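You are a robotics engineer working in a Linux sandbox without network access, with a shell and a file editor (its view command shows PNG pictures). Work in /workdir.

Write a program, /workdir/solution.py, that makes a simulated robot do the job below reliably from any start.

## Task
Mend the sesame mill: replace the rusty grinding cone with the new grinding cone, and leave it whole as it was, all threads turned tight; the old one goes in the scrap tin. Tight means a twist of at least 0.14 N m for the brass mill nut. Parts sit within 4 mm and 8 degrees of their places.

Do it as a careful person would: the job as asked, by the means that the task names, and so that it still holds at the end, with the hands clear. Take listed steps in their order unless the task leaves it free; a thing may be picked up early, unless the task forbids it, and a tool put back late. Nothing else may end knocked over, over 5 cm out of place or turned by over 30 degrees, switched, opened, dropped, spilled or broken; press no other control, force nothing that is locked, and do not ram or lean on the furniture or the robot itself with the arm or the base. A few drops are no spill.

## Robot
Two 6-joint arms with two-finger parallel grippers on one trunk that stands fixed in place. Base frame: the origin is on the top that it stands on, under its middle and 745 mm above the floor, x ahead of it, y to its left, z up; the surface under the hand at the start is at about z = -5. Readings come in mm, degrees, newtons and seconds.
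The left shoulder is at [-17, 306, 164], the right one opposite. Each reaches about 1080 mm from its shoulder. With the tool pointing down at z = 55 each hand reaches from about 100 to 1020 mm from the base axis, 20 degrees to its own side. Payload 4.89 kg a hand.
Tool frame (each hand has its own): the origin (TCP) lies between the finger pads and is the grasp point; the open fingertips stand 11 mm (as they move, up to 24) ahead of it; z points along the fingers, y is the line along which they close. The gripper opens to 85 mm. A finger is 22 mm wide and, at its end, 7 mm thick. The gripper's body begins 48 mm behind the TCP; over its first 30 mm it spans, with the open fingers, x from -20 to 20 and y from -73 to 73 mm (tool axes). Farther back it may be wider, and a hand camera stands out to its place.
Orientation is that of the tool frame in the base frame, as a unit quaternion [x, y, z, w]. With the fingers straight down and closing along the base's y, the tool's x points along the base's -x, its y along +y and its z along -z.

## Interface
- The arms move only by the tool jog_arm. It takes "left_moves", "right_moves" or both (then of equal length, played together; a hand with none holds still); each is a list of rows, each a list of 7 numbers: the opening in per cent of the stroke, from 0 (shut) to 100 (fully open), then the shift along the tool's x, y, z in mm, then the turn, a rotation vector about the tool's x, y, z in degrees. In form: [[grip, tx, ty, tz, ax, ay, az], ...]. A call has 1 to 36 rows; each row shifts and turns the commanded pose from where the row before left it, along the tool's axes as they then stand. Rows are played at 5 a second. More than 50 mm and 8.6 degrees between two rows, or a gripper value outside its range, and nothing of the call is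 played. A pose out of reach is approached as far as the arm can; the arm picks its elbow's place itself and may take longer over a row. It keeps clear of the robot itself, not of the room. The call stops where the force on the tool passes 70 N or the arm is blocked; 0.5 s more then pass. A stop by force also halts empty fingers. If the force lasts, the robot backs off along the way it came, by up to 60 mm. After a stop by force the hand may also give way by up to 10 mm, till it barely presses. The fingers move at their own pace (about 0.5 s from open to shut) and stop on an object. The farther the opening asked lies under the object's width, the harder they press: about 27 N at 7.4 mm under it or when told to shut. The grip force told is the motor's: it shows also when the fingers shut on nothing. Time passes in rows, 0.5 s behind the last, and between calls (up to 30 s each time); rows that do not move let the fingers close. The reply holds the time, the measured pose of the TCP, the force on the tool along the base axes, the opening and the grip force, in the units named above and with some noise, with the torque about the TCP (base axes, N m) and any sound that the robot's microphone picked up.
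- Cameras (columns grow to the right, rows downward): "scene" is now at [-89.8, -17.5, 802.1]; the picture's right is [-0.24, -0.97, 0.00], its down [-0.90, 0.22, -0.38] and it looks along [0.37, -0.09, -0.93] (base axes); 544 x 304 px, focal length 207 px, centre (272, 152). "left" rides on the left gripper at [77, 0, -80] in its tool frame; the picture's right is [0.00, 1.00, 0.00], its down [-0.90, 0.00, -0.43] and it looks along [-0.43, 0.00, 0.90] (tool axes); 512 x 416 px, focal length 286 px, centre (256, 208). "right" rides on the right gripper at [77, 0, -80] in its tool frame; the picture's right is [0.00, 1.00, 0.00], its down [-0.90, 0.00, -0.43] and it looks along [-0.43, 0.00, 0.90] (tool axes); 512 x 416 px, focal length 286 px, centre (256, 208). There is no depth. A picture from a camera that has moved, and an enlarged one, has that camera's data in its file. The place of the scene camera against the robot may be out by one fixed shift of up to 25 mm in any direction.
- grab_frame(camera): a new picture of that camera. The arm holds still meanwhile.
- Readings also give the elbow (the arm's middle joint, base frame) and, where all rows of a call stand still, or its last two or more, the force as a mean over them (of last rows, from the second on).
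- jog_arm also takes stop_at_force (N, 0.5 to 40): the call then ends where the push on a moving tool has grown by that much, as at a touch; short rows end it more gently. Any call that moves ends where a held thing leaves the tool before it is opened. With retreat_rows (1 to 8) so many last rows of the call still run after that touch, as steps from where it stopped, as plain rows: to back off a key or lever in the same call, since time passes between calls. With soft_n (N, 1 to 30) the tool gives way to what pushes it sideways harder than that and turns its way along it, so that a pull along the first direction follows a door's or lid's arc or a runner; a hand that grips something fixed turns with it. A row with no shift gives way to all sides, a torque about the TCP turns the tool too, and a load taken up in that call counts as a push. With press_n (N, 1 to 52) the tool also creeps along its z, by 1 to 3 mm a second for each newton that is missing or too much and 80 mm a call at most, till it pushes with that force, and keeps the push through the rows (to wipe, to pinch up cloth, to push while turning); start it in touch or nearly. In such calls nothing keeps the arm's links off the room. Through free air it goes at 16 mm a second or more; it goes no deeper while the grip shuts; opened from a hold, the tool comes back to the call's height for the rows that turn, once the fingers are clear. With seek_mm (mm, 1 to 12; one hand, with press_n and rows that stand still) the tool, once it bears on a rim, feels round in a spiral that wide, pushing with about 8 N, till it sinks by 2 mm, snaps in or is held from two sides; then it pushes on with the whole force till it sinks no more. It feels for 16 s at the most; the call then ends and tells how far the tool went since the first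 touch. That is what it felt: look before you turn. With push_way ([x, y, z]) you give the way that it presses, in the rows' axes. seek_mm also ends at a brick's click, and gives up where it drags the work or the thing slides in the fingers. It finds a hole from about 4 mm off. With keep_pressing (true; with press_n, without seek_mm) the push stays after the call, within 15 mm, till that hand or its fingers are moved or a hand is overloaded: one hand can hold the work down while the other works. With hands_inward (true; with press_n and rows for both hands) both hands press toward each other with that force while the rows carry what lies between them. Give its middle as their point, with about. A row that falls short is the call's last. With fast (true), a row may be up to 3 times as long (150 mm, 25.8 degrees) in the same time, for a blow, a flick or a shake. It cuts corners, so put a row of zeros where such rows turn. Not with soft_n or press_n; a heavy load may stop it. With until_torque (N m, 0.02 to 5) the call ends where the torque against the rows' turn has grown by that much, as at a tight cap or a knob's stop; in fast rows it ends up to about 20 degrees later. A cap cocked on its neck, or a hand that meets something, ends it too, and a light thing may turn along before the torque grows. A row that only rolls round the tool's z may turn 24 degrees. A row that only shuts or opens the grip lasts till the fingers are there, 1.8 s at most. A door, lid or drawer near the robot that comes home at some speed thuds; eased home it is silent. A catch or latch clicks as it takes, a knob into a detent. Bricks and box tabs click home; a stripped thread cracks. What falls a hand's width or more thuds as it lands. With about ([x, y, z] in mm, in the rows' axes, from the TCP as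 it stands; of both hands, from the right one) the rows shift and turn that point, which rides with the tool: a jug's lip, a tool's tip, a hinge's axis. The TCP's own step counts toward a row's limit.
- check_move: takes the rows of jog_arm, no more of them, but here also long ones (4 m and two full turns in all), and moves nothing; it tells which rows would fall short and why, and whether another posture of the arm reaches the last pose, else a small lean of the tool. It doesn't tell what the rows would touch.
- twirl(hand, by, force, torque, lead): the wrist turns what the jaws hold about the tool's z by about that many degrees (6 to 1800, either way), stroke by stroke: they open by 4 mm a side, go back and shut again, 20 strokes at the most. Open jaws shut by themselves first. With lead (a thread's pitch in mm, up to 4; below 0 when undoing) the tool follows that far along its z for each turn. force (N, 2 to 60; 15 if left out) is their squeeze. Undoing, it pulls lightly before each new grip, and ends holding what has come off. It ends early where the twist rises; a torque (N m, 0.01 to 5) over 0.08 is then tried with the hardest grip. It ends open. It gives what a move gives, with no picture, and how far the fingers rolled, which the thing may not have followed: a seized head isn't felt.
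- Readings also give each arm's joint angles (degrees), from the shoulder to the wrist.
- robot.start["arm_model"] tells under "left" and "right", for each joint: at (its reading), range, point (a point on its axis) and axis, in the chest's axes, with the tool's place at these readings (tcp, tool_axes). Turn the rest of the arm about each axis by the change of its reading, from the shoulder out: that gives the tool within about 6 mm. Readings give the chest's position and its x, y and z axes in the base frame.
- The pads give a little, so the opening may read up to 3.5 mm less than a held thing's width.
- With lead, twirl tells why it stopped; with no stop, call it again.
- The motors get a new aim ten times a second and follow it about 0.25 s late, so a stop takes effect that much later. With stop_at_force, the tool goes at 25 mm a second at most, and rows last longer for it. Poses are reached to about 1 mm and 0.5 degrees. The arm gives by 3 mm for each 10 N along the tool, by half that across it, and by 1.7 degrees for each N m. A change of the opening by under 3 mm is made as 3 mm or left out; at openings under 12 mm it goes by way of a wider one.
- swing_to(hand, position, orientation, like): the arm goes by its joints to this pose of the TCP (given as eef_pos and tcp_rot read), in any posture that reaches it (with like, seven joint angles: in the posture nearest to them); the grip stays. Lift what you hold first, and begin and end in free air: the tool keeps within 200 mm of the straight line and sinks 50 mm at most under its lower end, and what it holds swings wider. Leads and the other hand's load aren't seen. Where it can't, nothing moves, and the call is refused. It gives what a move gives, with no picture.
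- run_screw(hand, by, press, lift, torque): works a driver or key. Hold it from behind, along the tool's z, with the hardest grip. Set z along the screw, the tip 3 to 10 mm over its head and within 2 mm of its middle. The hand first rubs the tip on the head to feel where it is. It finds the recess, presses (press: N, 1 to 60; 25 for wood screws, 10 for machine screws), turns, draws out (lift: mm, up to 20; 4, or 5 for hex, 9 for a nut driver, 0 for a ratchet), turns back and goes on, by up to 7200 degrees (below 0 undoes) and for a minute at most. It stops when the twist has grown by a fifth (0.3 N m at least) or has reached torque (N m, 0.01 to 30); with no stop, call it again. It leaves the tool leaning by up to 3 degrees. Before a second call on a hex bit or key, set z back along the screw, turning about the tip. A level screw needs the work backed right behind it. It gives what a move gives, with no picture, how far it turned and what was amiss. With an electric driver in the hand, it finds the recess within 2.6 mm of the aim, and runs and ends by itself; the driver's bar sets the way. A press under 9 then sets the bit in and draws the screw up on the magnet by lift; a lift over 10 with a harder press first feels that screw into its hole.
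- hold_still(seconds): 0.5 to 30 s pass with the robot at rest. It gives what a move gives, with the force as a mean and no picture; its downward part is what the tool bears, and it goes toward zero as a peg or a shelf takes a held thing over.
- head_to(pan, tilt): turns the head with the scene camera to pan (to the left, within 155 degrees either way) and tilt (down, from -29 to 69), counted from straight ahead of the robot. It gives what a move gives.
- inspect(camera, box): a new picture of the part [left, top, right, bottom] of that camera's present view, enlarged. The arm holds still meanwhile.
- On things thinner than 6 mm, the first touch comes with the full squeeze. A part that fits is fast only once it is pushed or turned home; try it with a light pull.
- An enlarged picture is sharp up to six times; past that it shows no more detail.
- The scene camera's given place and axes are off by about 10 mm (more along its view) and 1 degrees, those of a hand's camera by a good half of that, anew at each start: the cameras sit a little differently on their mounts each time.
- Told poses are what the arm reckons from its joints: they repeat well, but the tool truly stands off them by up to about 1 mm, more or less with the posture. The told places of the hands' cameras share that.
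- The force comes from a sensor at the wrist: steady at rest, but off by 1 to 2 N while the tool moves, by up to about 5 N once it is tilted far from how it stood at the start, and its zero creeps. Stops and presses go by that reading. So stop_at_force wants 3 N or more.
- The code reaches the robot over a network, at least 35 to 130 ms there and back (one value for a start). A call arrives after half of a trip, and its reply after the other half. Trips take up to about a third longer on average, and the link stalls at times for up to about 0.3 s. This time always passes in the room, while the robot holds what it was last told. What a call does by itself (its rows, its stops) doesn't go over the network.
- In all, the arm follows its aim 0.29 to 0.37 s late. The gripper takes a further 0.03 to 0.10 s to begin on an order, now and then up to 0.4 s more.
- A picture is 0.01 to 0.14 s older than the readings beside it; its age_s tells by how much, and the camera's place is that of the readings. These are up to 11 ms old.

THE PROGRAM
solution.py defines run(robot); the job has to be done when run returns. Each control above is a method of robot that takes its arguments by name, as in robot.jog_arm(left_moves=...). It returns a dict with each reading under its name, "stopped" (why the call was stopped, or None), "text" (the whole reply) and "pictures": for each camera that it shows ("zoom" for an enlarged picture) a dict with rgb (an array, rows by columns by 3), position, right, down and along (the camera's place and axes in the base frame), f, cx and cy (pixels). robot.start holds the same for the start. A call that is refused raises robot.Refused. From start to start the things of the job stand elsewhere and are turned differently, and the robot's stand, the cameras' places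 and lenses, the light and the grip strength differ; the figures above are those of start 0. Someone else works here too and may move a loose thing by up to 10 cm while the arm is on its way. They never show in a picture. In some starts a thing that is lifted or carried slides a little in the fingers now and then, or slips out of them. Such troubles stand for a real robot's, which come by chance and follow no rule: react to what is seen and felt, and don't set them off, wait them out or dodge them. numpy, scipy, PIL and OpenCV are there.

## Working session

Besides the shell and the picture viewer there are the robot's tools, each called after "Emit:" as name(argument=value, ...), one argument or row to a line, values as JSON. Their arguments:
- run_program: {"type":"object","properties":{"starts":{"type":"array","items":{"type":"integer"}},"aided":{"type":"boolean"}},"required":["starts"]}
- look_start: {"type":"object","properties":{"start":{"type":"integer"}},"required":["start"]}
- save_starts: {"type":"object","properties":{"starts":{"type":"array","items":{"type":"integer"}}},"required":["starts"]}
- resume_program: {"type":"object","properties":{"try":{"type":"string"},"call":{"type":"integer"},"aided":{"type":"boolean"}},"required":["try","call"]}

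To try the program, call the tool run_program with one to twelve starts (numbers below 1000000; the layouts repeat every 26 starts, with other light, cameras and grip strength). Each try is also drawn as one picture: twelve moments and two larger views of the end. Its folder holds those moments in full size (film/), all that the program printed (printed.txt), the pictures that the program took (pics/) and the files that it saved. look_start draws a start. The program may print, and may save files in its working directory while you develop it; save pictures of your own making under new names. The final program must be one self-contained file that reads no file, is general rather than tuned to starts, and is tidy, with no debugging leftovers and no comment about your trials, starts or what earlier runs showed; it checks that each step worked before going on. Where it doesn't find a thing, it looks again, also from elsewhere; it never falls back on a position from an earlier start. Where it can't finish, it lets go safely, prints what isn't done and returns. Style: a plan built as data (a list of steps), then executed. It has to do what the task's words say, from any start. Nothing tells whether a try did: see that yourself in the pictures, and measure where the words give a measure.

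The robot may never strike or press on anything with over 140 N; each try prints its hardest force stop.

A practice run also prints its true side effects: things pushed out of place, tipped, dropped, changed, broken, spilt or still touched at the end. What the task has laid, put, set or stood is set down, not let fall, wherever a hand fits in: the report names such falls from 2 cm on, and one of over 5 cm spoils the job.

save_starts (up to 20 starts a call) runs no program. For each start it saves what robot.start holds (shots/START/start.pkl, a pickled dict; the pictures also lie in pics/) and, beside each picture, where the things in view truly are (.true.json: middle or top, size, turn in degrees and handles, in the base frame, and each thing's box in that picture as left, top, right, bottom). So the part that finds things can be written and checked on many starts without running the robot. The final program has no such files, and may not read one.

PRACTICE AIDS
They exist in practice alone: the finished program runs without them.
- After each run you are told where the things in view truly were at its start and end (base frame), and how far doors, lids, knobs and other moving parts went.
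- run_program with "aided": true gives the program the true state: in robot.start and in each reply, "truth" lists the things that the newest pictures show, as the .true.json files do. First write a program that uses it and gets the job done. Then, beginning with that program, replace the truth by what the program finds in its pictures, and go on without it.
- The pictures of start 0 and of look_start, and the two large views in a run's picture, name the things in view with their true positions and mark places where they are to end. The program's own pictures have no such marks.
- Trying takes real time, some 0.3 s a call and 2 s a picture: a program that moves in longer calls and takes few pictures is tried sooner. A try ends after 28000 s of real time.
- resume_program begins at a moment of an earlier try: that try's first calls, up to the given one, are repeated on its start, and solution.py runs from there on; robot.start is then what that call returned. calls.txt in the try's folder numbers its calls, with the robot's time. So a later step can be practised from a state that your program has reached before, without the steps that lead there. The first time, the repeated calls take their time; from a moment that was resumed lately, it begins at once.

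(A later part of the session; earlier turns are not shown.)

View /tmp/m.png

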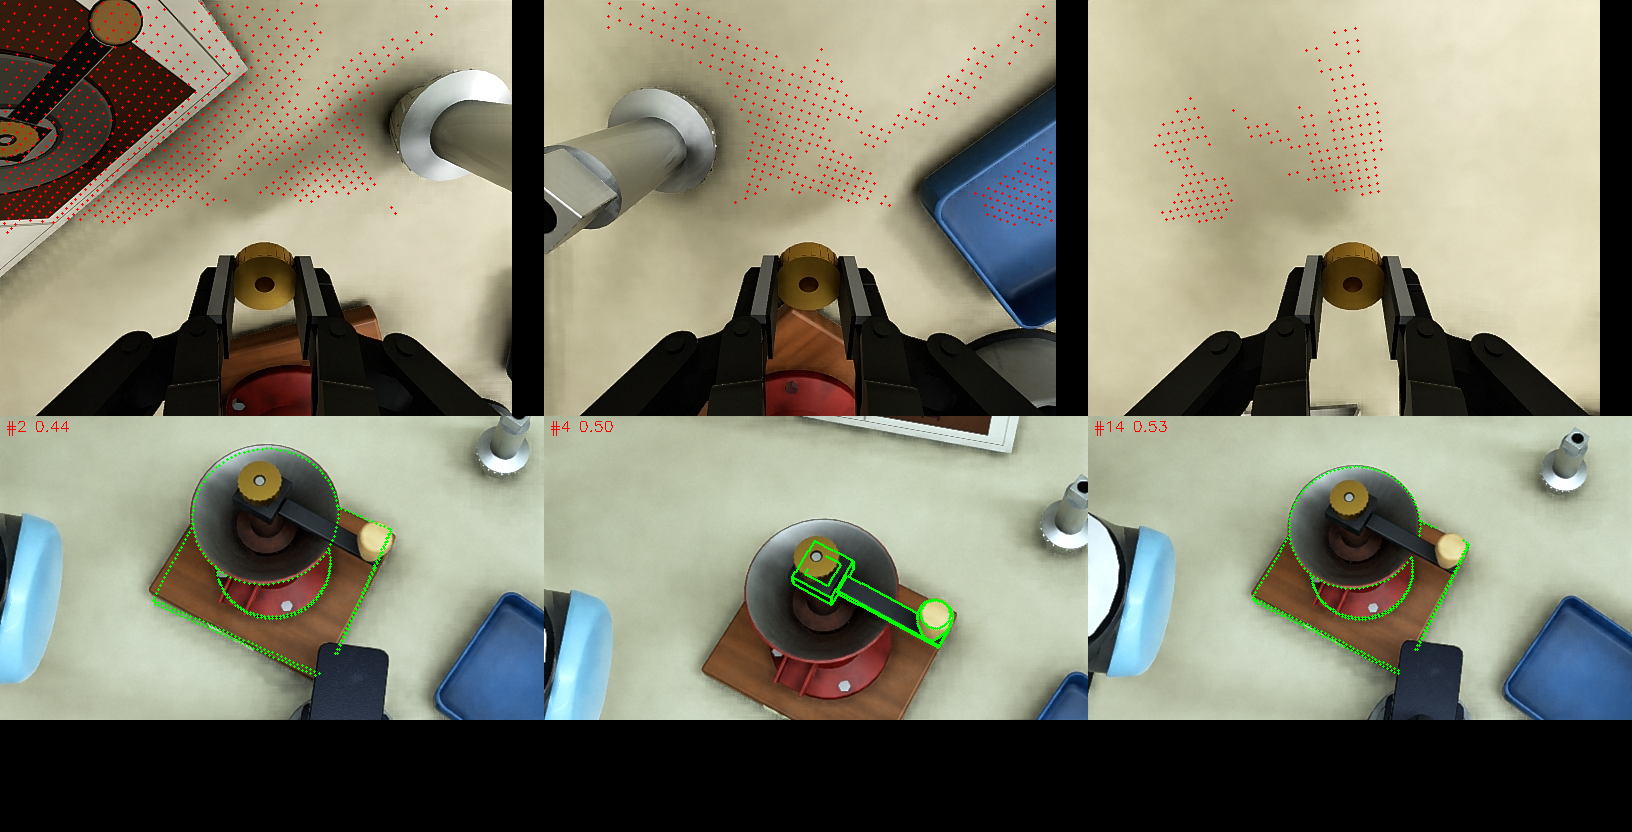

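```bash
cd /workdir && ls && wc -l src/*.py && cat src/a_geom.py src/b_models.py
```

```text
build.py
dev
pics
runs
shots
solution.py
src
start0
  156 src/a_geom.py
   80 src/b_models.py
  273 src/c_view.py
  164 src/d_arm.py
  145 src/e_world.py
  120 src/f_move.py
  162 src/g_look.py
  347 src/h_steps.py
 1447 total
from itertools import product

import cv2
import numpy as np
from scipy import ndimage
from scipy.optimize import least_squares
from scipy.spatial import ConvexHull
from scipy.spatial.distance import cdist
from scipy.spatial.transform import Rotation


# ---------------------------------------------------------------- poses (4 x 4, mm, degrees)

def shift(x=0.0, y=0.0, z=0.0):
    pose = np.eye(4)
    pose[:3, 3] = x, y, z
    return pose


def turn(x=0.0, y=0.0, z=0.0):
    pose = np.eye(4)
    pose[:3, :3] = cv2.Rodrigues(np.radians([float(x), float(y), float(z)]))[0]
    return pose


def inv(pose):
    return np.linalg.inv(pose)


def apply(pose, points):
    return np.asarray(points, float) @ pose[:3, :3].T + pose[:3, 3]


def rotvec(pose):
    return Rotation.from_matrix(pose[:3, :3]).as_rotvec(degrees=True)


def yaw_of(pose):
    return np.degrees(np.arctan2(pose[1, 0], pose[0, 0]))


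def tilt_of(pose):
    return np.degrees(np.arccos(np.clip(pose[2, 2], -1, 1)))


def wrap(angle, period=360.0):
    return (angle + period / 2) % period - period / 2


def norm(vectors):
    return np.linalg.norm(vectors, axis=-1)


def apart(a, b):
    return norm(a[:3, 3] - b[:3, 3])


# ---------------------------------------------------------------- shapes

def ring(radius, z, sides=32, x=0.0):
    angle = np.arange(sides) * 2 * np.pi / sides
    return np.c_[x + radius * np.cos(angle), radius * np.sin(angle), np.full(sides, z)]


def lathe(*profile, sides=32, x=0.0):
    return np.vstack([ring(radius, z, sides, x) for radius, z in profile])


def oblong(half_x, half_y, z):
    return np.array([[half_x, half_y, z], [-half_x, half_y, z], [-half_x, -half_y, z], [half_x, -half_y, z]], float)


def rounded(half_x, half_y, radius, *heights):
    return np.vstack([corner + ring(radius, 0, 12) for z in heights
                      for corner in oblong(half_x - radius, half_y - radius, z)])


def block(xs, ys, zs):
    return np.array([[x, y, z] for x in xs for y in ys for z in zs], float)


class Shape:
    """Convex solids plus outlines drawn on them; tells which edges a camera would see.

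    marks are (closed outline, normal of its face); screens hide edges but show none;
    paint maps a colour's name to surface points of that colour.
    """

    def __init__(self, solids=(), marks=(), screens=(), paint=None, spacing=1.5):
        self.paint, self.planes, edges = paint or {}, [], []
        for index, corners in enumerate([*solids, *screens]):
            hull = ConvexHull(corners)
            self.planes.append(np.unique(hull.equations.round(5), axis=0))
            if index < len(solids):
                edges += self._hull_edges(hull)
        for outline, normal in marks:
            edges += [(a, b, normal, normal, True) for a, b in zip(outline, np.roll(outline, 1, axis=0))]
        rows = []
        for a, b, left, right, sharp in edges:
            count = max(1, round(norm(b - a) / spacing))
            rows += [[*(a + (b - a) * (k + 0.5) / count), *(b - a) / norm(b - a), *left, *right, sharp]
                     for k in range(count)]
        rows = np.reshape(rows, (-1, 13))
        self.points, self.tangents, self.left, self.right = np.split(rows[:, :12], 4, axis=1)
        self.sharp = rows[:, 12] > 0
        self.corners = np.vstack([*solids, *screens])
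        self.middle = (self.corners.min(0) + self.corners.max(0)) / 2

    @staticmethod
    def _hull_edges(hull):
        edges = []
        for face, neighbours in enumerate(hull.neighbors):
            for k, other in enumerate(neighbours):
                left, right = hull.equations[face, :3], hull.equations[other, :3]
                if other > face and left @ right < 0.9999:
                    a, b = hull.points[np.delete(hull.simplices[face], k)]
                    edges.append((a, b, left, right, left @ right < 0.7))
        return edges

    def hides(self, points, eye, margin=-0.2):
        hidden = np.zeros(len(points), bool)
        for planes in self.planes:
            near = points @ planes[:, :3].T + planes[:, 3] - margin
            far = planes[:, :3] @ eye + planes[:, 3] - margin
            cut = near / (near - far + 1e-12)
            enter = np.where(near > 0, np.where(far > 0, 2.0, cut), 0.0).max(1)
            leave = np.where((near <= 0) & (far > 0), cut, 1.0).min(1)
            hidden |= enter < leave
        return hidden

    def distance(self, points):
        return np.min([(points @ planes[:, :3].T + planes[:, 3]).max(-1) for planes in self.planes], axis=0)

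    def edges_seen(self, eye):
        sight = eye - self.points
        left, right = (sight * self.left).sum(1) > 0, (sight * self.right).sum(1) > 0
        index = np.flatnonzero((left != right) | (self.sharp & left))
        index = index[~self.hides(self.points[index], eye)]
        return self.points[index], self.tangents[index]


class Balls:
    """Balls, given as rows of (x, y, z, radius), that like a Shape can be in the way of a look or a move."""

    def __init__(self, *clusters):
        rows = np.vstack([cluster.reshape(-1, 4) for cluster in clusters])
        self.centres, self.radii = rows[:, :3], rows[:, 3]

    def hides(self, points, eye, margin=0.0):
        sights, offsets = points - eye, self.centres - eye
        lengths = norm(sights)[:, None]
        along = sights @ offsets.T / lengths
        return ((along > 0) & (along < lengths) & (norm(offsets) ** 2 - along ** 2 < (self.radii + margin) ** 2)).any(1)

    def distance(self, points):
        return (cdist(points.reshape(-1, 3), self.centres) - self.radii).min(1).reshape(points.shape[:-1])
from a_geom import *

# ---------------------------------------------------------------- the things of the job
# Each has its origin under its axis, z up as it sits in the mill; the crank points along x.

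HOPPER_TOP, SPINDLE_TOP = 139.8, 198.6
NUT_TRAVEL = 7.3
TIN_FLOOR = 4.0


class Kind:
    """How a thing looks, the room it takes, and the ways it can rest: (tipping, period of its look in yaw)."""

    def __init__(self, shape, bulk, rests):
        self.shape, self.bulk, self.rests = shape, Shape(screens=bulk), rests
        self.grain = min(np.ptp(shape.corners, axis=0).min() / 24, 3.0)

    def laid(self, attitude, spot, level):
        """The pose in which it rests on that level with its middle over the spot."""
        middle = apply(attitude, self.shape.middle)
        lowest = apply(attitude, self.shape.corners)[:, 2].min()
        return shift(spot[0] - middle[0], spot[1] - middle[1], level - lowest) @ attitude

    def resting(self, spot, level, step=15):
        return [self.laid(turn(z=yaw) @ tipping, spot, level)
                for tipping, period in self.rests for yaw in np.arange(0, period, step)]


class PartKind(Kind):
    """A part of the mill: it fits every symmetry degrees, at the height seat, after sliding on by entry.

    The fingers take it where it has that width, with the TCP at the height grip over its origin.
    """

    def __init__(self, shape, bulk, rests, symmetry, seat, entry, width, grip):
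        super().__init__(shape, bulk, rests)
        self.symmetry, self.seat, self.entry, self.width = symmetry, seat, entry, width
        self.grasps = [turn(z=yaw) @ shift(z=grip) @ turn(y=180) for yaw in range(0, 360, min(symmetry, 180))]
        self.yaws = [yaw for yaw in range(-42, 43, 6) if abs(yaw) <= rests[0][1] / 2]


def cone_kind(colour):
    shape = Shape([lathe((15.2, 0), (24.1, 30), (13, 34)), lathe((13, 34), (13, 85)),
                   block((-8.75, 8.75), (-8.75, 8.75), (85, 100))],
                  marks=[(ring(5.9, 100), (0, 0, 1)), (ring(5.9, 0), (0, 0, -1))],
                  paint={colour: np.vstack([ring(18.5, 32, 12), ring(13, 50, 6), ring(13, 72, 6), oblong(7, 7, 100)])})
    return PartKind(shape, [lathe((16, 0), (25, 30), (13, 35), sides=12), lathe((13.5, 34), (13.5, 85), sides=12),
                            block((-8.5, 8.5), (-8.5, 8.5), (85, 99))],
                    [(np.eye(4), 90), (turn(y=100), 360)], symmetry=90, seat=83.0, entry=115.6, width=17.5, grip=110)


MILL = Kind(
    Shape([block((-84.7, 84.7), (-74.6, 74.6), (0, 17.3)), lathe((51.7, 17.3), (51.7, 24.4)),
           lathe((32.6, 113.5), (57.2, HOPPER_TOP), sides=96)],
          screens=[lathe((32.6, 75), (32.6, 113.5), sides=12), lathe((26, 24), (26, 75), sides=8),
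                   lathe((18, 139), (23, 201), sides=8)],
          paint={'brown': np.vstack([oblong(75, 65, 17.5), oblong(75, 25, 17.5), oblong(30, 65, 17.5)])}, spacing=4),
    [block((-85, 85), (-75, 75), (0, 18)), lathe((55, 18), (59, 140), sides=12), lathe((6, 140), (6, 199), sides=8)],
    [(np.eye(4), 180)])
TIN = Kind(
    Shape([rounded(74.6, 59.6, 10, 0, 30)], paint={'blue': np.vstack([oblong(55, 40, 30), oblong(20, 15, 30)])},
          spacing=4),
    [block((-75, 75), (y, y + 4), (0, 30)) for y in (-60, 56)] + [block((x, x + 4), (-60, 60), (0, 30)) for x in (-75, 71)],
    [(np.eye(4), 180)])
NUT = PartKind(
    Shape([lathe((15.05, 5), (15.05, 16), sides=48)], marks=[(ring(4.35, 16, 24), (0, 0, 1))],
          screens=[lathe((8, 0), (8, 5), sides=12)], paint={'brass': np.vstack([ring(10, 16, 8), ring(15, 10, 8)])}),
    [lathe((15.5, 0), (15.5, 16), sides=12)],
    [(np.eye(4), 1), (turn(y=90), 360)], symmetry=30, seat=184.0, entry=7.3, width=30, grip=29)
CRANK = PartKind(
    Shape([block((-15.9, 15.9), (-15.9, 15.9), (0, 14.8)), block((15.9, 98), (-6.8, 6.8), (0.5, 5.9)),
           lathe((7, 5.9), (11.3, 30), (11.7, 40), (10, 44), sides=16, x=88)],
          marks=[(oblong(9.35, 9.35, 14.8), (0, 0, 1)), (oblong(9.35, 9.35, 0), (0, 0, -1))],
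          paint={'brass': np.vstack([ring(6, 44, 4, 88), ring(11.3, 30, 6, 88)]),
                 'black': np.vstack([oblong(12.5, 12.5, 14.8), oblong(12.5, 12.5, 0), block((30, 45, 60), (0,), (0.5, 5.9))])}),
    [block((-16, 16), (-16, 16), (0, 15)), block((16, 98), (-7, 7), (0, 6)), lathe((12, 6), (12, 44), sides=8, x=88)],
    [(np.eye(4), 360)], symmetry=360, seat=168.5, entry=14.5, width=32, grip=26)
KINDS = {'mill': MILL, 'scrap tin': TIN, 'nut': NUT, 'crank': CRANK,
         'rusty cone': cone_kind('brown'), 'new cone': cone_kind('steel')}
```

```bash
cd /workdir && cat src/c_view.py src/d_arm.py
```

```text
from b_models import *

# ---------------------------------------------------------------- pictures and edge fitting


def told_pose(picture):
    pose = shift(*picture['position'])
    pose[:3, :3] = Rotation.from_matrix(np.c_[picture['right'], picture['down'], picture['along']]).as_matrix()
    return pose


class Camera:
    """A camera's lens, its told place on its carrier, and the error of that place as far as it is known."""

    def __init__(self, name, picture, carrier=np.eye(4)):
        self.name, self.size = name, np.array(picture['rgb'].shape[1::-1])
        self.f, self.centre = picture['f'], np.array([picture['cx'], picture['cy']])
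        self.mount, self.error = inv(carrier) @ told_pose(picture), np.eye(4)
        self.calibrated = False

    def box(self, carrier, points, margin):
        """The part of the picture that shows the points with a margin in mm, enlarged six times at most."""
        local = apply(inv(carrier @ self.mount @ self.error), points)
        scales = self.f / np.maximum(local[:, 2:], 30.0)
        pixels = local[:, :2] * scales + self.centre
        low, high = np.clip([(pixels - margin * scales).min(0), (pixels + margin * scales).max(0)], 0, self.size)
        extent = self.size * max(*(high - low) / self.size, 1 / 6)
        corner = np.clip((low + high - extent) / 2, 0, self.size - extent)
        return np.r_[corner, corner + extent]


class View:
    """One picture with its camera's pose; screens are the (shape, pose) pairs known to be in the way."""

    def __init__(self, picture, camera, screens=()):
        self.rgb, self.told = np.asarray(picture['rgb']), told_pose(picture)
        self.f, self.centre = picture['f'], np.array([picture['cx'], picture['cy']]) - 0.5
        self.camera, self.screens = camera, list(screens)
        self.smooth = cv2.GaussianBlur(self.rgb.astype(np.float32), (0, 0), 1.0)
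        level = cv2.GaussianBlur(self.smooth.mean(2), (0, 0), 8)[..., None] + 40
        self.slopes = [cv2.Sobel(self.smooth, -1, 1 - k, k) / (8 * level) for k in (0, 1)]
        self.hues = name_colours(self.smooth)
        self._maps = {}

    @property
    def pose(self):
        return self.told @ self.camera.error

    @property
    def eye(self):
        return self.pose[:3, 3]

    def pixels(self, points, pose=None):
        local = apply(inv(self.pose if pose is None else pose), points)
        return local[..., :2] / np.maximum(local[..., 2:], 1.0) * self.f + self.centre

    def scale(self, point):
        return self.f / max(apply(inv(self.pose), point)[2], 1.0)

    def on_plane(self, pixels, z):
        flat = (np.asarray(pixels, float) - self.centre) / self.f
        rays = np.concatenate([flat, np.ones_like(flat[..., :1])], -1) @ self.pose[:3, :3].T
        return self.eye + rays * (z - self.eye[2]) / np.minimum(rays[..., 2:], -1e-3)

    def shows(self, pixels, border=3):
        return ((pixels >= border) & (pixels < np.array(self.rgb.shape[1::-1]) - border)).all(-1)

    def unscreened(self, points, margin=1.0):
        free = self.shows(self.pixels(points))
        for shape, pose in self.screens:
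            free[free] = ~shape.hides(apply(inv(pose), points[free]), apply(inv(pose), self.eye), margin)
        return free

    def outline(self, shape, pose, camera_pose=None):
        """Visible edge points of a shape: in its own frame, in pixels, and their normals in the picture."""
        camera_pose = self.pose if camera_pose is None else camera_pose
        points, tangents = shape.edges_seen(apply(inv(pose), camera_pose[:3, 3]))
        free = self.unscreened(apply(pose, points))
        points, tangents = points[free], tangents[free]
        pixels = self.pixels(apply(pose, points), camera_pose)
        along = self.pixels(apply(pose, points + 0.1 * tangents), camera_pose) - pixels
        normals = along[:, ::-1] * (1, -1) / (norm(along)[:, None] + 1e-9)
        inside = self.shows(pixels)
        return points[inside], pixels[inside], normals[inside]

    def edge_strength(self, pixels, normals):
        slope_x, slope_y = (sample(slope, pixels) for slope in self.slopes)
        return across(slope_x, slope_y, normals[..., :1], normals[..., 1:])

    def maps(self, shrink):
        """At a reduced size: how edge-like the picture is in eight directions, and how like each named colour."""
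        if shrink not in self._maps:
            maps = {name: likeness[::shrink, ::shrink] for name, likeness in self.hues.items()}
            for way in range(8):
                angle = way * np.pi / 8
                strength = clarity(across(*self.slopes, float(np.cos(angle)), float(np.sin(angle))))
                strength = cv2.dilate(strength, np.ones((shrink | 1, shrink | 1), np.uint8))
                maps[way] = cv2.GaussianBlur(strength, (0, 0), 0.6 * shrink)[::shrink, ::shrink]
            self._maps[shrink] = maps
        return self._maps[shrink]

    def painted(self, shape, pose):
        """The pixels at which each of a shape's colours should show."""
        spots = {}
        for name, points in shape.paint.items():
            points = apply(pose, points[~shape.hides(points, apply(inv(pose), self.eye), -0.6)])
            points = points[self.unscreened(points)]
            if len(points):
                spots[name] = self.pixels(points)
        return spots


def ramp(values, zero, one):
    return np.clip((values - zero) / (one - zero), 0, 1)


def name_colours(rgb):
    red, green, blue = np.moveaxis(np.log(rgb + 8), -1, 0)
    warm, yellow, light = red - green, green - blue, rgb.max(-1)
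    pale = (abs(warm) < 0.1) & (light > 110) & (yellow > 0.03) & (yellow < 0.35)
    beige = float(np.percentile(yellow[pale], 70)) if pale.sum() > 500 else 0.15
    neutral = ramp(abs(warm), 0.22, 0.12)
    return {
        'table': neutral * ramp(abs(yellow - beige), 0.16, 0.09) * ramp(light, 70, 100),
        'steel': neutral * ramp(beige - yellow, 0.02, 0.08) * ramp(yellow, -0.25, -0.15) * ramp(light, 50, 90),
        'black': ramp(abs(warm), 0.4, 0.25) * ramp(light, 150, 90) * ramp(yellow, -0.35, -0.22),
        'brass': ramp(yellow - beige, 0.03, 0.3) * ramp(warm - 0.6 * yellow, 0.15, 0.0),
        'brown': ramp(warm, 0.12, 0.3) * ramp(warm - 0.5 * yellow, -0.05, 0.1),
        'blue': ramp(yellow, -0.16, -0.26) * ramp(warm, -0.15, -0.3),
    }


def sample(image, pixels):
    if not pixels.size:
        return np.zeros(pixels.shape[:2] + image.shape[2:], np.float32)
    return cv2.remap(image, pixels.astype(np.float32), None, cv2.INTER_LINEAR, borderMode=cv2.BORDER_REPLICATE)


def across(slope_x, slope_y, normal_x, normal_y):
    over, along = slope_x * normal_x + slope_y * normal_y, slope_y * normal_x - slope_x * normal_y
    return np.maximum(np.sqrt(np.einsum('...k,...k', over, over)) - np.sqrt(np.einsum('...k,...k', along, along)), 0)


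def clarity(strength):
    return strength ** 2 / (strength ** 2 + 0.03 ** 2)


def nearest_edges(view, pixels, normals, reach):
    """For each outline point, the best edge within reach pixels along its normal, and how clear it is."""
    steps = np.arange(-np.ceil(reach) - 1, np.ceil(reach) + 2)
    strength = view.edge_strength(pixels[:, None] + steps[:, None] * normals[:, None], normals[:, None])
    before, here, after = strength[:, :-2], strength[:, 1:-1], strength[:, 2:]
    merit = ((here >= before) & (here > after)) * clarity(here) * np.exp(-0.8 * (steps[1:-1] / reach) ** 2)
    best = np.arange(len(pixels)), merit.argmax(1)
    fraction = (before - after)[best] / (2 * (before - 2 * here + after)[best] - 1e-9)
    offsets = steps[1:-1][best[1]] + np.clip(fraction, -0.5, 0.5)
    return pixels + offsets[:, None] * normals, (merit[best] > 0) * clarity(here[best])


def fit_edges(layout, spread, reaches):
    """Finds the parameters, zero give or take spread, that lay the model edges on the pictures' edges.

    layout(parameters) lists (view, camera pose, shape, shape pose); reaches are search widths in mm.
    """
    spread = np.asarray(spread, float)
    found = np.zeros(len(spread))
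    for reach in reaches:
        matches = []
        for view, camera_pose, shape, pose in layout(found):
            points, pixels, normals = view.outline(shape, pose, camera_pose)
            width = max(reach * view.scale(apply(pose, shape.middle)), 1.5)
            matches.append((points, normals / (0.3 * width), *nearest_edges(view, pixels, normals, width)))

        def misses(parameters):
            return np.concatenate([((view.pixels(apply(pose, points), camera_pose) - targets) * normals).sum(1)
                                   for (view, camera_pose, _, pose), (points, normals, targets, _)
                                   in zip(layout(parameters), matches)])

        clear = np.concatenate([match[3] for match in matches])
        miss = misses(found)
        slope = np.array([(misses(found + 0.01 * unit) - miss) / 0.01 for unit in np.eye(len(found))]).T
        step = np.zeros(len(found))
        for _ in range(6):
            weighted = slope.T * clear / (1 + (miss + slope @ step) ** 2) ** 1.5
            step = -np.linalg.solve(weighted @ slope + np.diag(spread ** -2), weighted @ miss + found / spread ** 2)
        found += step
    return found


def exposure(view, shape, pose):
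    """1 where enough of a shape is in view to judge it, falling to 0 where it is nearly hidden."""
    points, _ = shape.edges_seen(apply(inv(pose), view.eye))
    return float(ramp(view.unscreened(apply(pose, points)).sum() / (len(points) + 1), 0.15, 0.55))


def agreement(view, shape, pose, slack=0.3):
    """How well the picture bears out a shape's visible edges and colours, from 0 to 1."""
    _, pixels, normals = view.outline(shape, pose)
    if len(pixels) < 12:
        return 0.0
    width = max(slack * view.scale(apply(pose, shape.middle)), 1.0)
    targets, clear = nearest_edges(view, pixels, normals, width)
    edges = np.mean(clear * np.exp(-0.5 * (norm(targets - pixels) / width) ** 2))
    colours = [sample(view.hues[name], spots[None]).mean() for name, spots in view.painted(shape, pose).items()]
    return float(edges * (0.4 + 0.6 * ramp(np.mean(colours or [1]), 0.05, 0.4))) * exposure(view, shape, pose)


def nudged(pose, parameters, pivot, axes):
    """The pose shifted along and turned about the given axes, through a point in its own frame."""
    frame = shift(*apply(pose, pivot))
    frame[:3, :3] = axes[:3, :3]
    return frame @ shift(*parameters[:3]) @ turn(*parameters[3:6]) @ inv(frame) @ pose


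def refine(view, shape, pose, spread, axes=np.eye(4), reaches=(2.0, 1.3, 0.8, 0.5, 0.4)):
    found = fit_edges(lambda p: [(view, view.pose, shape, nudged(pose, p, shape.middle, axes))], spread, reaches)
    pose = nudged(pose, found, shape.middle, axes)
    return pose, agreement(view, shape, pose)


def search(view, shape, poses, radius, grain=1.0):
    """Slides each pose level by up to radius mm to where its edges and colours match best; best first."""
    shrink = max(1, round(grain * view.scale(apply(poses[0], shape.middle))))
    spans = [int(np.clip(radius * view.scale(apply(pose, shape.middle)) / shrink, 1, 150)) for pose in poses]
    rim = max(spans)
    maps = {key: np.pad(layer, rim + 1) for key, layer in view.maps(shrink).items()}

    def slide(keys, pixels, span):
        cells = np.rint(pixels / shrink).astype(int) + rim + 1
        return sum(maps[key][v - span:v + span + 1, u - span:u + span + 1] for key, (u, v) in zip(keys, cells)) / len(cells)

    results = []
    for pose, span in zip(poses, spans):
        _, pixels, normals = view.outline(shape, pose)
        if len(pixels) < 12:
            continue
        stride = len(pixels) // 120 + 1
        ways = np.rint(np.arctan2(normals[::stride, 1], normals[::stride, 0]) * 8 / np.pi).astype(int) % 8
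        score = slide(ways, pixels[::stride], span) * exposure(view, shape, pose)
        colours = [slide([name] * len(spots), spots, span) for name, spots in view.painted(shape, pose).items()]
        if shape.paint:
            score *= 0.25 + 0.75 * np.mean(colours or [0.3], axis=0)
        row, column = np.unravel_index(score.argmax(), score.shape)
        middle = apply(pose, shape.middle)
        moved = view.on_plane(view.pixels(middle) + (np.array([column, row]) - span) * shrink, middle[2])
        results.append((shift(*(moved - middle)) @ pose, float(score.max())))
    return sorted(results, key=lambda result: -result[1])


def match(view, shape, poses, radius, spread, axes=np.eye(4), tries=3):
    """The best fitting pose near any of the given ones, with its agreement."""
    grain = float(np.clip(radius / 25, 0.8, 3.0))
    reaches = (2.0 * grain, 1.3 * grain, 0.8 * grain, 0.6, 0.4)
    fits = [refine(view, shape, pose, spread, axes, reaches)
            for pose, _ in search(view, shape, poses, radius, grain)[:tries]]
    return max(fits, key=lambda fit: fit[1], default=(poses[0], 0.0))


def sightings(view, kind, table, likelihood):
    """Rough poses, with scores, in which a kind of thing may rest on the table in a wide picture."""
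    size = np.ptp(kind.shape.corners, axis=0)
    colour, points = next(iter(kind.shape.paint.items()))
    width = size.min() * view.scale(view.on_plane(view.camera.size / 2, table))
    blob = (cv2.GaussianBlur(view.hues[colour], (0, 0), max(1.0, 0.3 * width))
            - cv2.GaussianBlur(view.hues[colour], (0, 0), max(3.0, width * size.max() / size.min() / 2)))
    rows, columns = np.nonzero((blob == ndimage.maximum_filter(blob, int(width) | 5)) & (blob > 0.04))
    spots = view.on_plane(np.c_[columns, rows], table + points[:, 2].min())
    weights = view.unscreened(spots, -10) * likelihood(spots) * blob[rows, columns]
    found = []
    for spot in spots[np.argsort(-weights)[:min(8, np.count_nonzero(weights))]]:
        rough = search(view, kind.shape, kind.resting(spot, table), 0.6 * size.max(), kind.grain)[:3]
        found += search(view, kind.shape, [pose for pose, _ in rough], kind.grain, kind.grain)[:1] if rough else []
    return [(pose, score * float(likelihood(apply(pose, kind.shape.middle)))) for pose, score in found]
from c_view import *

# ---------------------------------------------------------------- the robot

UPPER_ARM, FOREARM, WRIST_ASIDE, WRIST_AHEAD, HAND_LENGTH = 425.0, 392.0, 134.0, 100.0, 242.0
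ROLL_LIMIT = 165.0
STROKE = 85.0
UP = np.array([0.0, 0.0, 1.0])
DOWNWARD = turn(y=180)
MAST = Shape(screens=[lathe((56, -10), (56, 90), sides=12), block((-120, 62), (-32, 32), (60, 130)),
                      np.vstack([ring(24, 120, 8, x=-15), ring(26, 740, 8, x=-140)])])


class Setback(Exception):
    """Something did not go as meant; the step may be tried again."""


class Link:
    """The robot's controls and its newest readings."""

    def __init__(self, robot):
        self.robot, self.readings = robot, dict(robot.start)

    def call(self, control, **arguments):
        try:
            reply = getattr(self.robot, control)(**arguments)
        except self.robot.Refused as refusal:
            raise Setback(f'{control} was refused: {refusal}') from refusal
        self.readings.update(reply)
        return reply


def fingertip(opening):
    return np.sqrt(57.5 ** 2 - (opening / 2 - 5.5) ** 2) - 32.5


def finger_shape(opening):
    half, tip = opening / 2, fingertip(opening)
    return Shape(screens=[block((-x, x), (side * half, side * y), zs) for side in (1, -1) for x, y, zs in (
        (12, half + 8, (tip - 40, tip)), (12, half + 20, (tip - 40, tip - 4)), (18, 75, (-70, tip - 30)))])


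def hand_balls(opening):
    """Rows of (x, y, z, radius) in the tool frame that fill fingers, gripper, camera and last wrist link."""
    half, tip = opening / 2, fingertip(opening)
    finger = [(x, half + 3.5, z, 4.5) for x in (-7.5, 7.5) for z in (tip - 4, tip - 12)]
    finger += [(0, half + 10, tip - 26, 12), (0, half + 16, tip - 48, 17), (0, half / 2 + 36, -52, 20)]
    body = [(0, 0, -75, 30), (0, 0, -110, 42), (0, 0, -150, 44), (0, 0, -195, 46), (0, 0, -250, 52),
            (82, 0, -92, 35), (48, 0, -125, 26)]
    return np.array(finger + [(x, -y, z, radius) for x, y, z, radius in finger] + body)


def between(start, end, share):
    pose = start @ turn(*share * rotvec(inv(start) @ end))
    pose[:3, 3] += share * (end - start)[:3, 3]
    return pose


class Arm:
    """One arm. A stance is the TCP's x, y, z and the wrist's pitch, lean and roll in degrees."""

    def __init__(self, link, name):
        self.link, self.name, self.side = link, name, 1 if name == 'right' else -1
        self.shoulder = np.add(link.readings['chest position'], link.readings['arm_model'][name]['point'][0])
        self.camera = Camera(name, link.readings['pictures'][name], self.pose)
        self.aim, self.opening = self.pose, min(self.width, STROKE)

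    def reading(self, name):
        return np.array(self.link.readings[f'{self.name}_{name}'], float)

    @property
    def width(self):
        return float(self.reading('grip_width'))

    @property
    def pose(self):
        pose = shift(*self.reading('eef_pos'))
        pose[:3, :3] = Rotation.from_quat(self.reading('tcp_rot')).as_matrix()
        return pose

    def plane(self, points, aside):
        """Forward and inward axes of the arm when the points lie that far beside its plane."""
        x, y = np.moveaxis(points[..., :2] - self.shoulder[:2], -1, 0)
        heading = np.arctan2(y, x) - self.side * np.arcsin(np.clip(aside / np.hypot(x, y), -1, 1))
        forward = np.stack([np.cos(heading), np.sin(heading), 0 * heading], -1)
        return forward, self.side * np.cross(UP, forward)

    def stance(self, pose):
        x, y, z, place = pose[:3].T
        forward, inward = self.plane(place - HAND_LENGTH * z, WRIST_ASIDE)
        pitch = np.arctan2(-z @ forward, -z[2])
        ahead = np.cos(pitch) * forward - np.sin(pitch) * UP
        return np.r_[place, np.degrees([pitch, np.arcsin(z @ inward), np.arctan2(ahead @ y, -ahead @ x)])]

    def postures(self, stances):
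        """For each stance: the tool's pose, balls that fill the links, and the degrees left to any joint's end."""
        place, (pitch, lean, roll) = stances[:, :3], np.radians(stances[:, 3:].T[..., None])
        forward, inward = self.plane(place, WRIST_ASIDE + HAND_LENGTH * np.sin(lean[:, 0]))
        ahead = np.cos(pitch) * forward - np.sin(pitch) * UP
        z = np.sin(lean) * inward - np.cos(lean) * (np.sin(pitch) * forward + np.cos(pitch) * UP)
        x = -np.cos(roll) * ahead - np.sin(roll) * np.cross(z, ahead)
        tools = np.tile(np.eye(4), (len(stances), 1, 1))
        tools[:, :3] = np.stack([x, np.cross(z, x), z, place], -1)
        wrist = place - HAND_LENGTH * z - WRIST_AHEAD * ahead - WRIST_ASIDE * inward - self.shoulder
        span = np.maximum(norm(wrist), 1.0)
        bend = np.arccos(np.clip((span ** 2 - UPPER_ARM ** 2 - FOREARM ** 2) / (2 * UPPER_ARM * FOREARM), -1, 1))
        raised = (np.arctan2((wrist * forward).sum(1), wrist[:, 2])
                  - np.arctan2(FOREARM * np.sin(bend), UPPER_ARM + FOREARM * np.cos(bend)))
        elbow = UPPER_ARM * (np.sin(raised)[:, None] * forward + np.cos(raised)[:, None] * UP)
        links = [(0 * elbow - 110 * UP, 76), (0 * elbow, 68), (80 * inward, 62), (152 * inward, 68)]
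        links += [(share * elbow + 138 * inward, 58) for share in (0.17, 0.33, 0.5, 0.67, 0.83)]
        links += [(elbow + aside * inward, 68) for aside in (152, 80, 7)]
        links += [(elbow + share * (wrist - elbow) + 7 * inward, 50) for share in (0.2, 0.36, 0.52, 0.68, 0.84)]
        links += [(wrist + aside * inward + out * ahead, 50) for aside, out in ((-5, 0), (65, 0), (134, -12), (134, 50))]
        balls = np.stack([np.c_[self.shoulder + centres, np.full(len(stances), radius)] for centres, radius in links], 1)
        raised, bend, pitch, lean, roll = np.degrees([raised, bend, pitch[:, 0], lean[:, 0], roll[:, 0]])
        slack = np.min([raised + 90, 160 - bend, bend - 10, raised + bend - pitch + 60, 70 - abs(lean),
                        ROLL_LIMIT - abs(roll), 180 - 100 * abs((wrist * inward).sum(1))], axis=0)
        return tools, balls, slack

    def jog(self, poses, **options):
        """Plays one row for each pose; tells why it was stopped, if it was."""
        for first in range(0, len(poses), 36):
            way = [self.aim, *poses[first:first + 36]]
            steps = [inv(before) @ after for before, after in zip(way, way[1:])]
            rows = [np.r_[100 * self.opening / STROKE, step[:3, 3], rotvec(step)].round(4).tolist() for step in steps]
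            stopped = self.link.call('jog_arm', **{f'{self.name}_moves': rows}, **options)['stopped']
            self.reckon(way[0], way[-1], stopped or 'press_n' in options)
            if stopped:
                return stopped
        return None

    def reckon(self, start, end, astray):
        """Rows count from the commanded pose, which is not told: blends the pose asked for with the one measured."""
        measured = self.pose
        self.aim = between(end, measured, 1.0 if norm(rotvec(inv(end) @ measured)) > 1.5 else 0.15)
        trust = 1.0 if astray or apart(end, measured) > 3 else 0.25 + min(apart(start, end) / 600, 0.5)
        self.aim[:3, 3] = between(end, measured, trust)[:3, 3]

    def glide(self, goal, speed=120.0, rest=0, **options):
        """Goes straight to a pose at so many mm a second, then stands still for some rows."""
        count = int(max(5 * apart(self.aim, goal) / speed, norm(rotvec(inv(self.aim) @ goal)) / 6)) + 1
        return self.jog([between(self.aim, goal, (k + 1) / count) for k in range(count)] + [goal] * rest, **options)

    def settle(self, goal, tolerance=0.3):
        for _ in range(6):
            self.glide(goal)
            if norm((self.pose - goal)[:2, 3]) < tolerance:
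                return

    def roll(self, angle, pace=22.0, lead=0.0, **options):
        """Turns about the tool's axis by pace degrees a row, advancing by lead for each full turn."""
        count = int(abs(angle) / pace) + 1
        turned = np.linspace(0, angle, count + 1)[1:]
        return self.jog([self.aim @ shift(z=lead * part / 360) @ turn(z=part) for part in turned], **options)

    def grip(self, opening):
        self.opening = float(np.clip(opening, 0, STROKE))
        self.jog([self.aim] * 2)

    def feel(self):
        """The force and the torque on the tool at rest, along the base axes."""
        self.jog([self.aim] * 3)
        return self.reading('force'), self.reading('moment')
```

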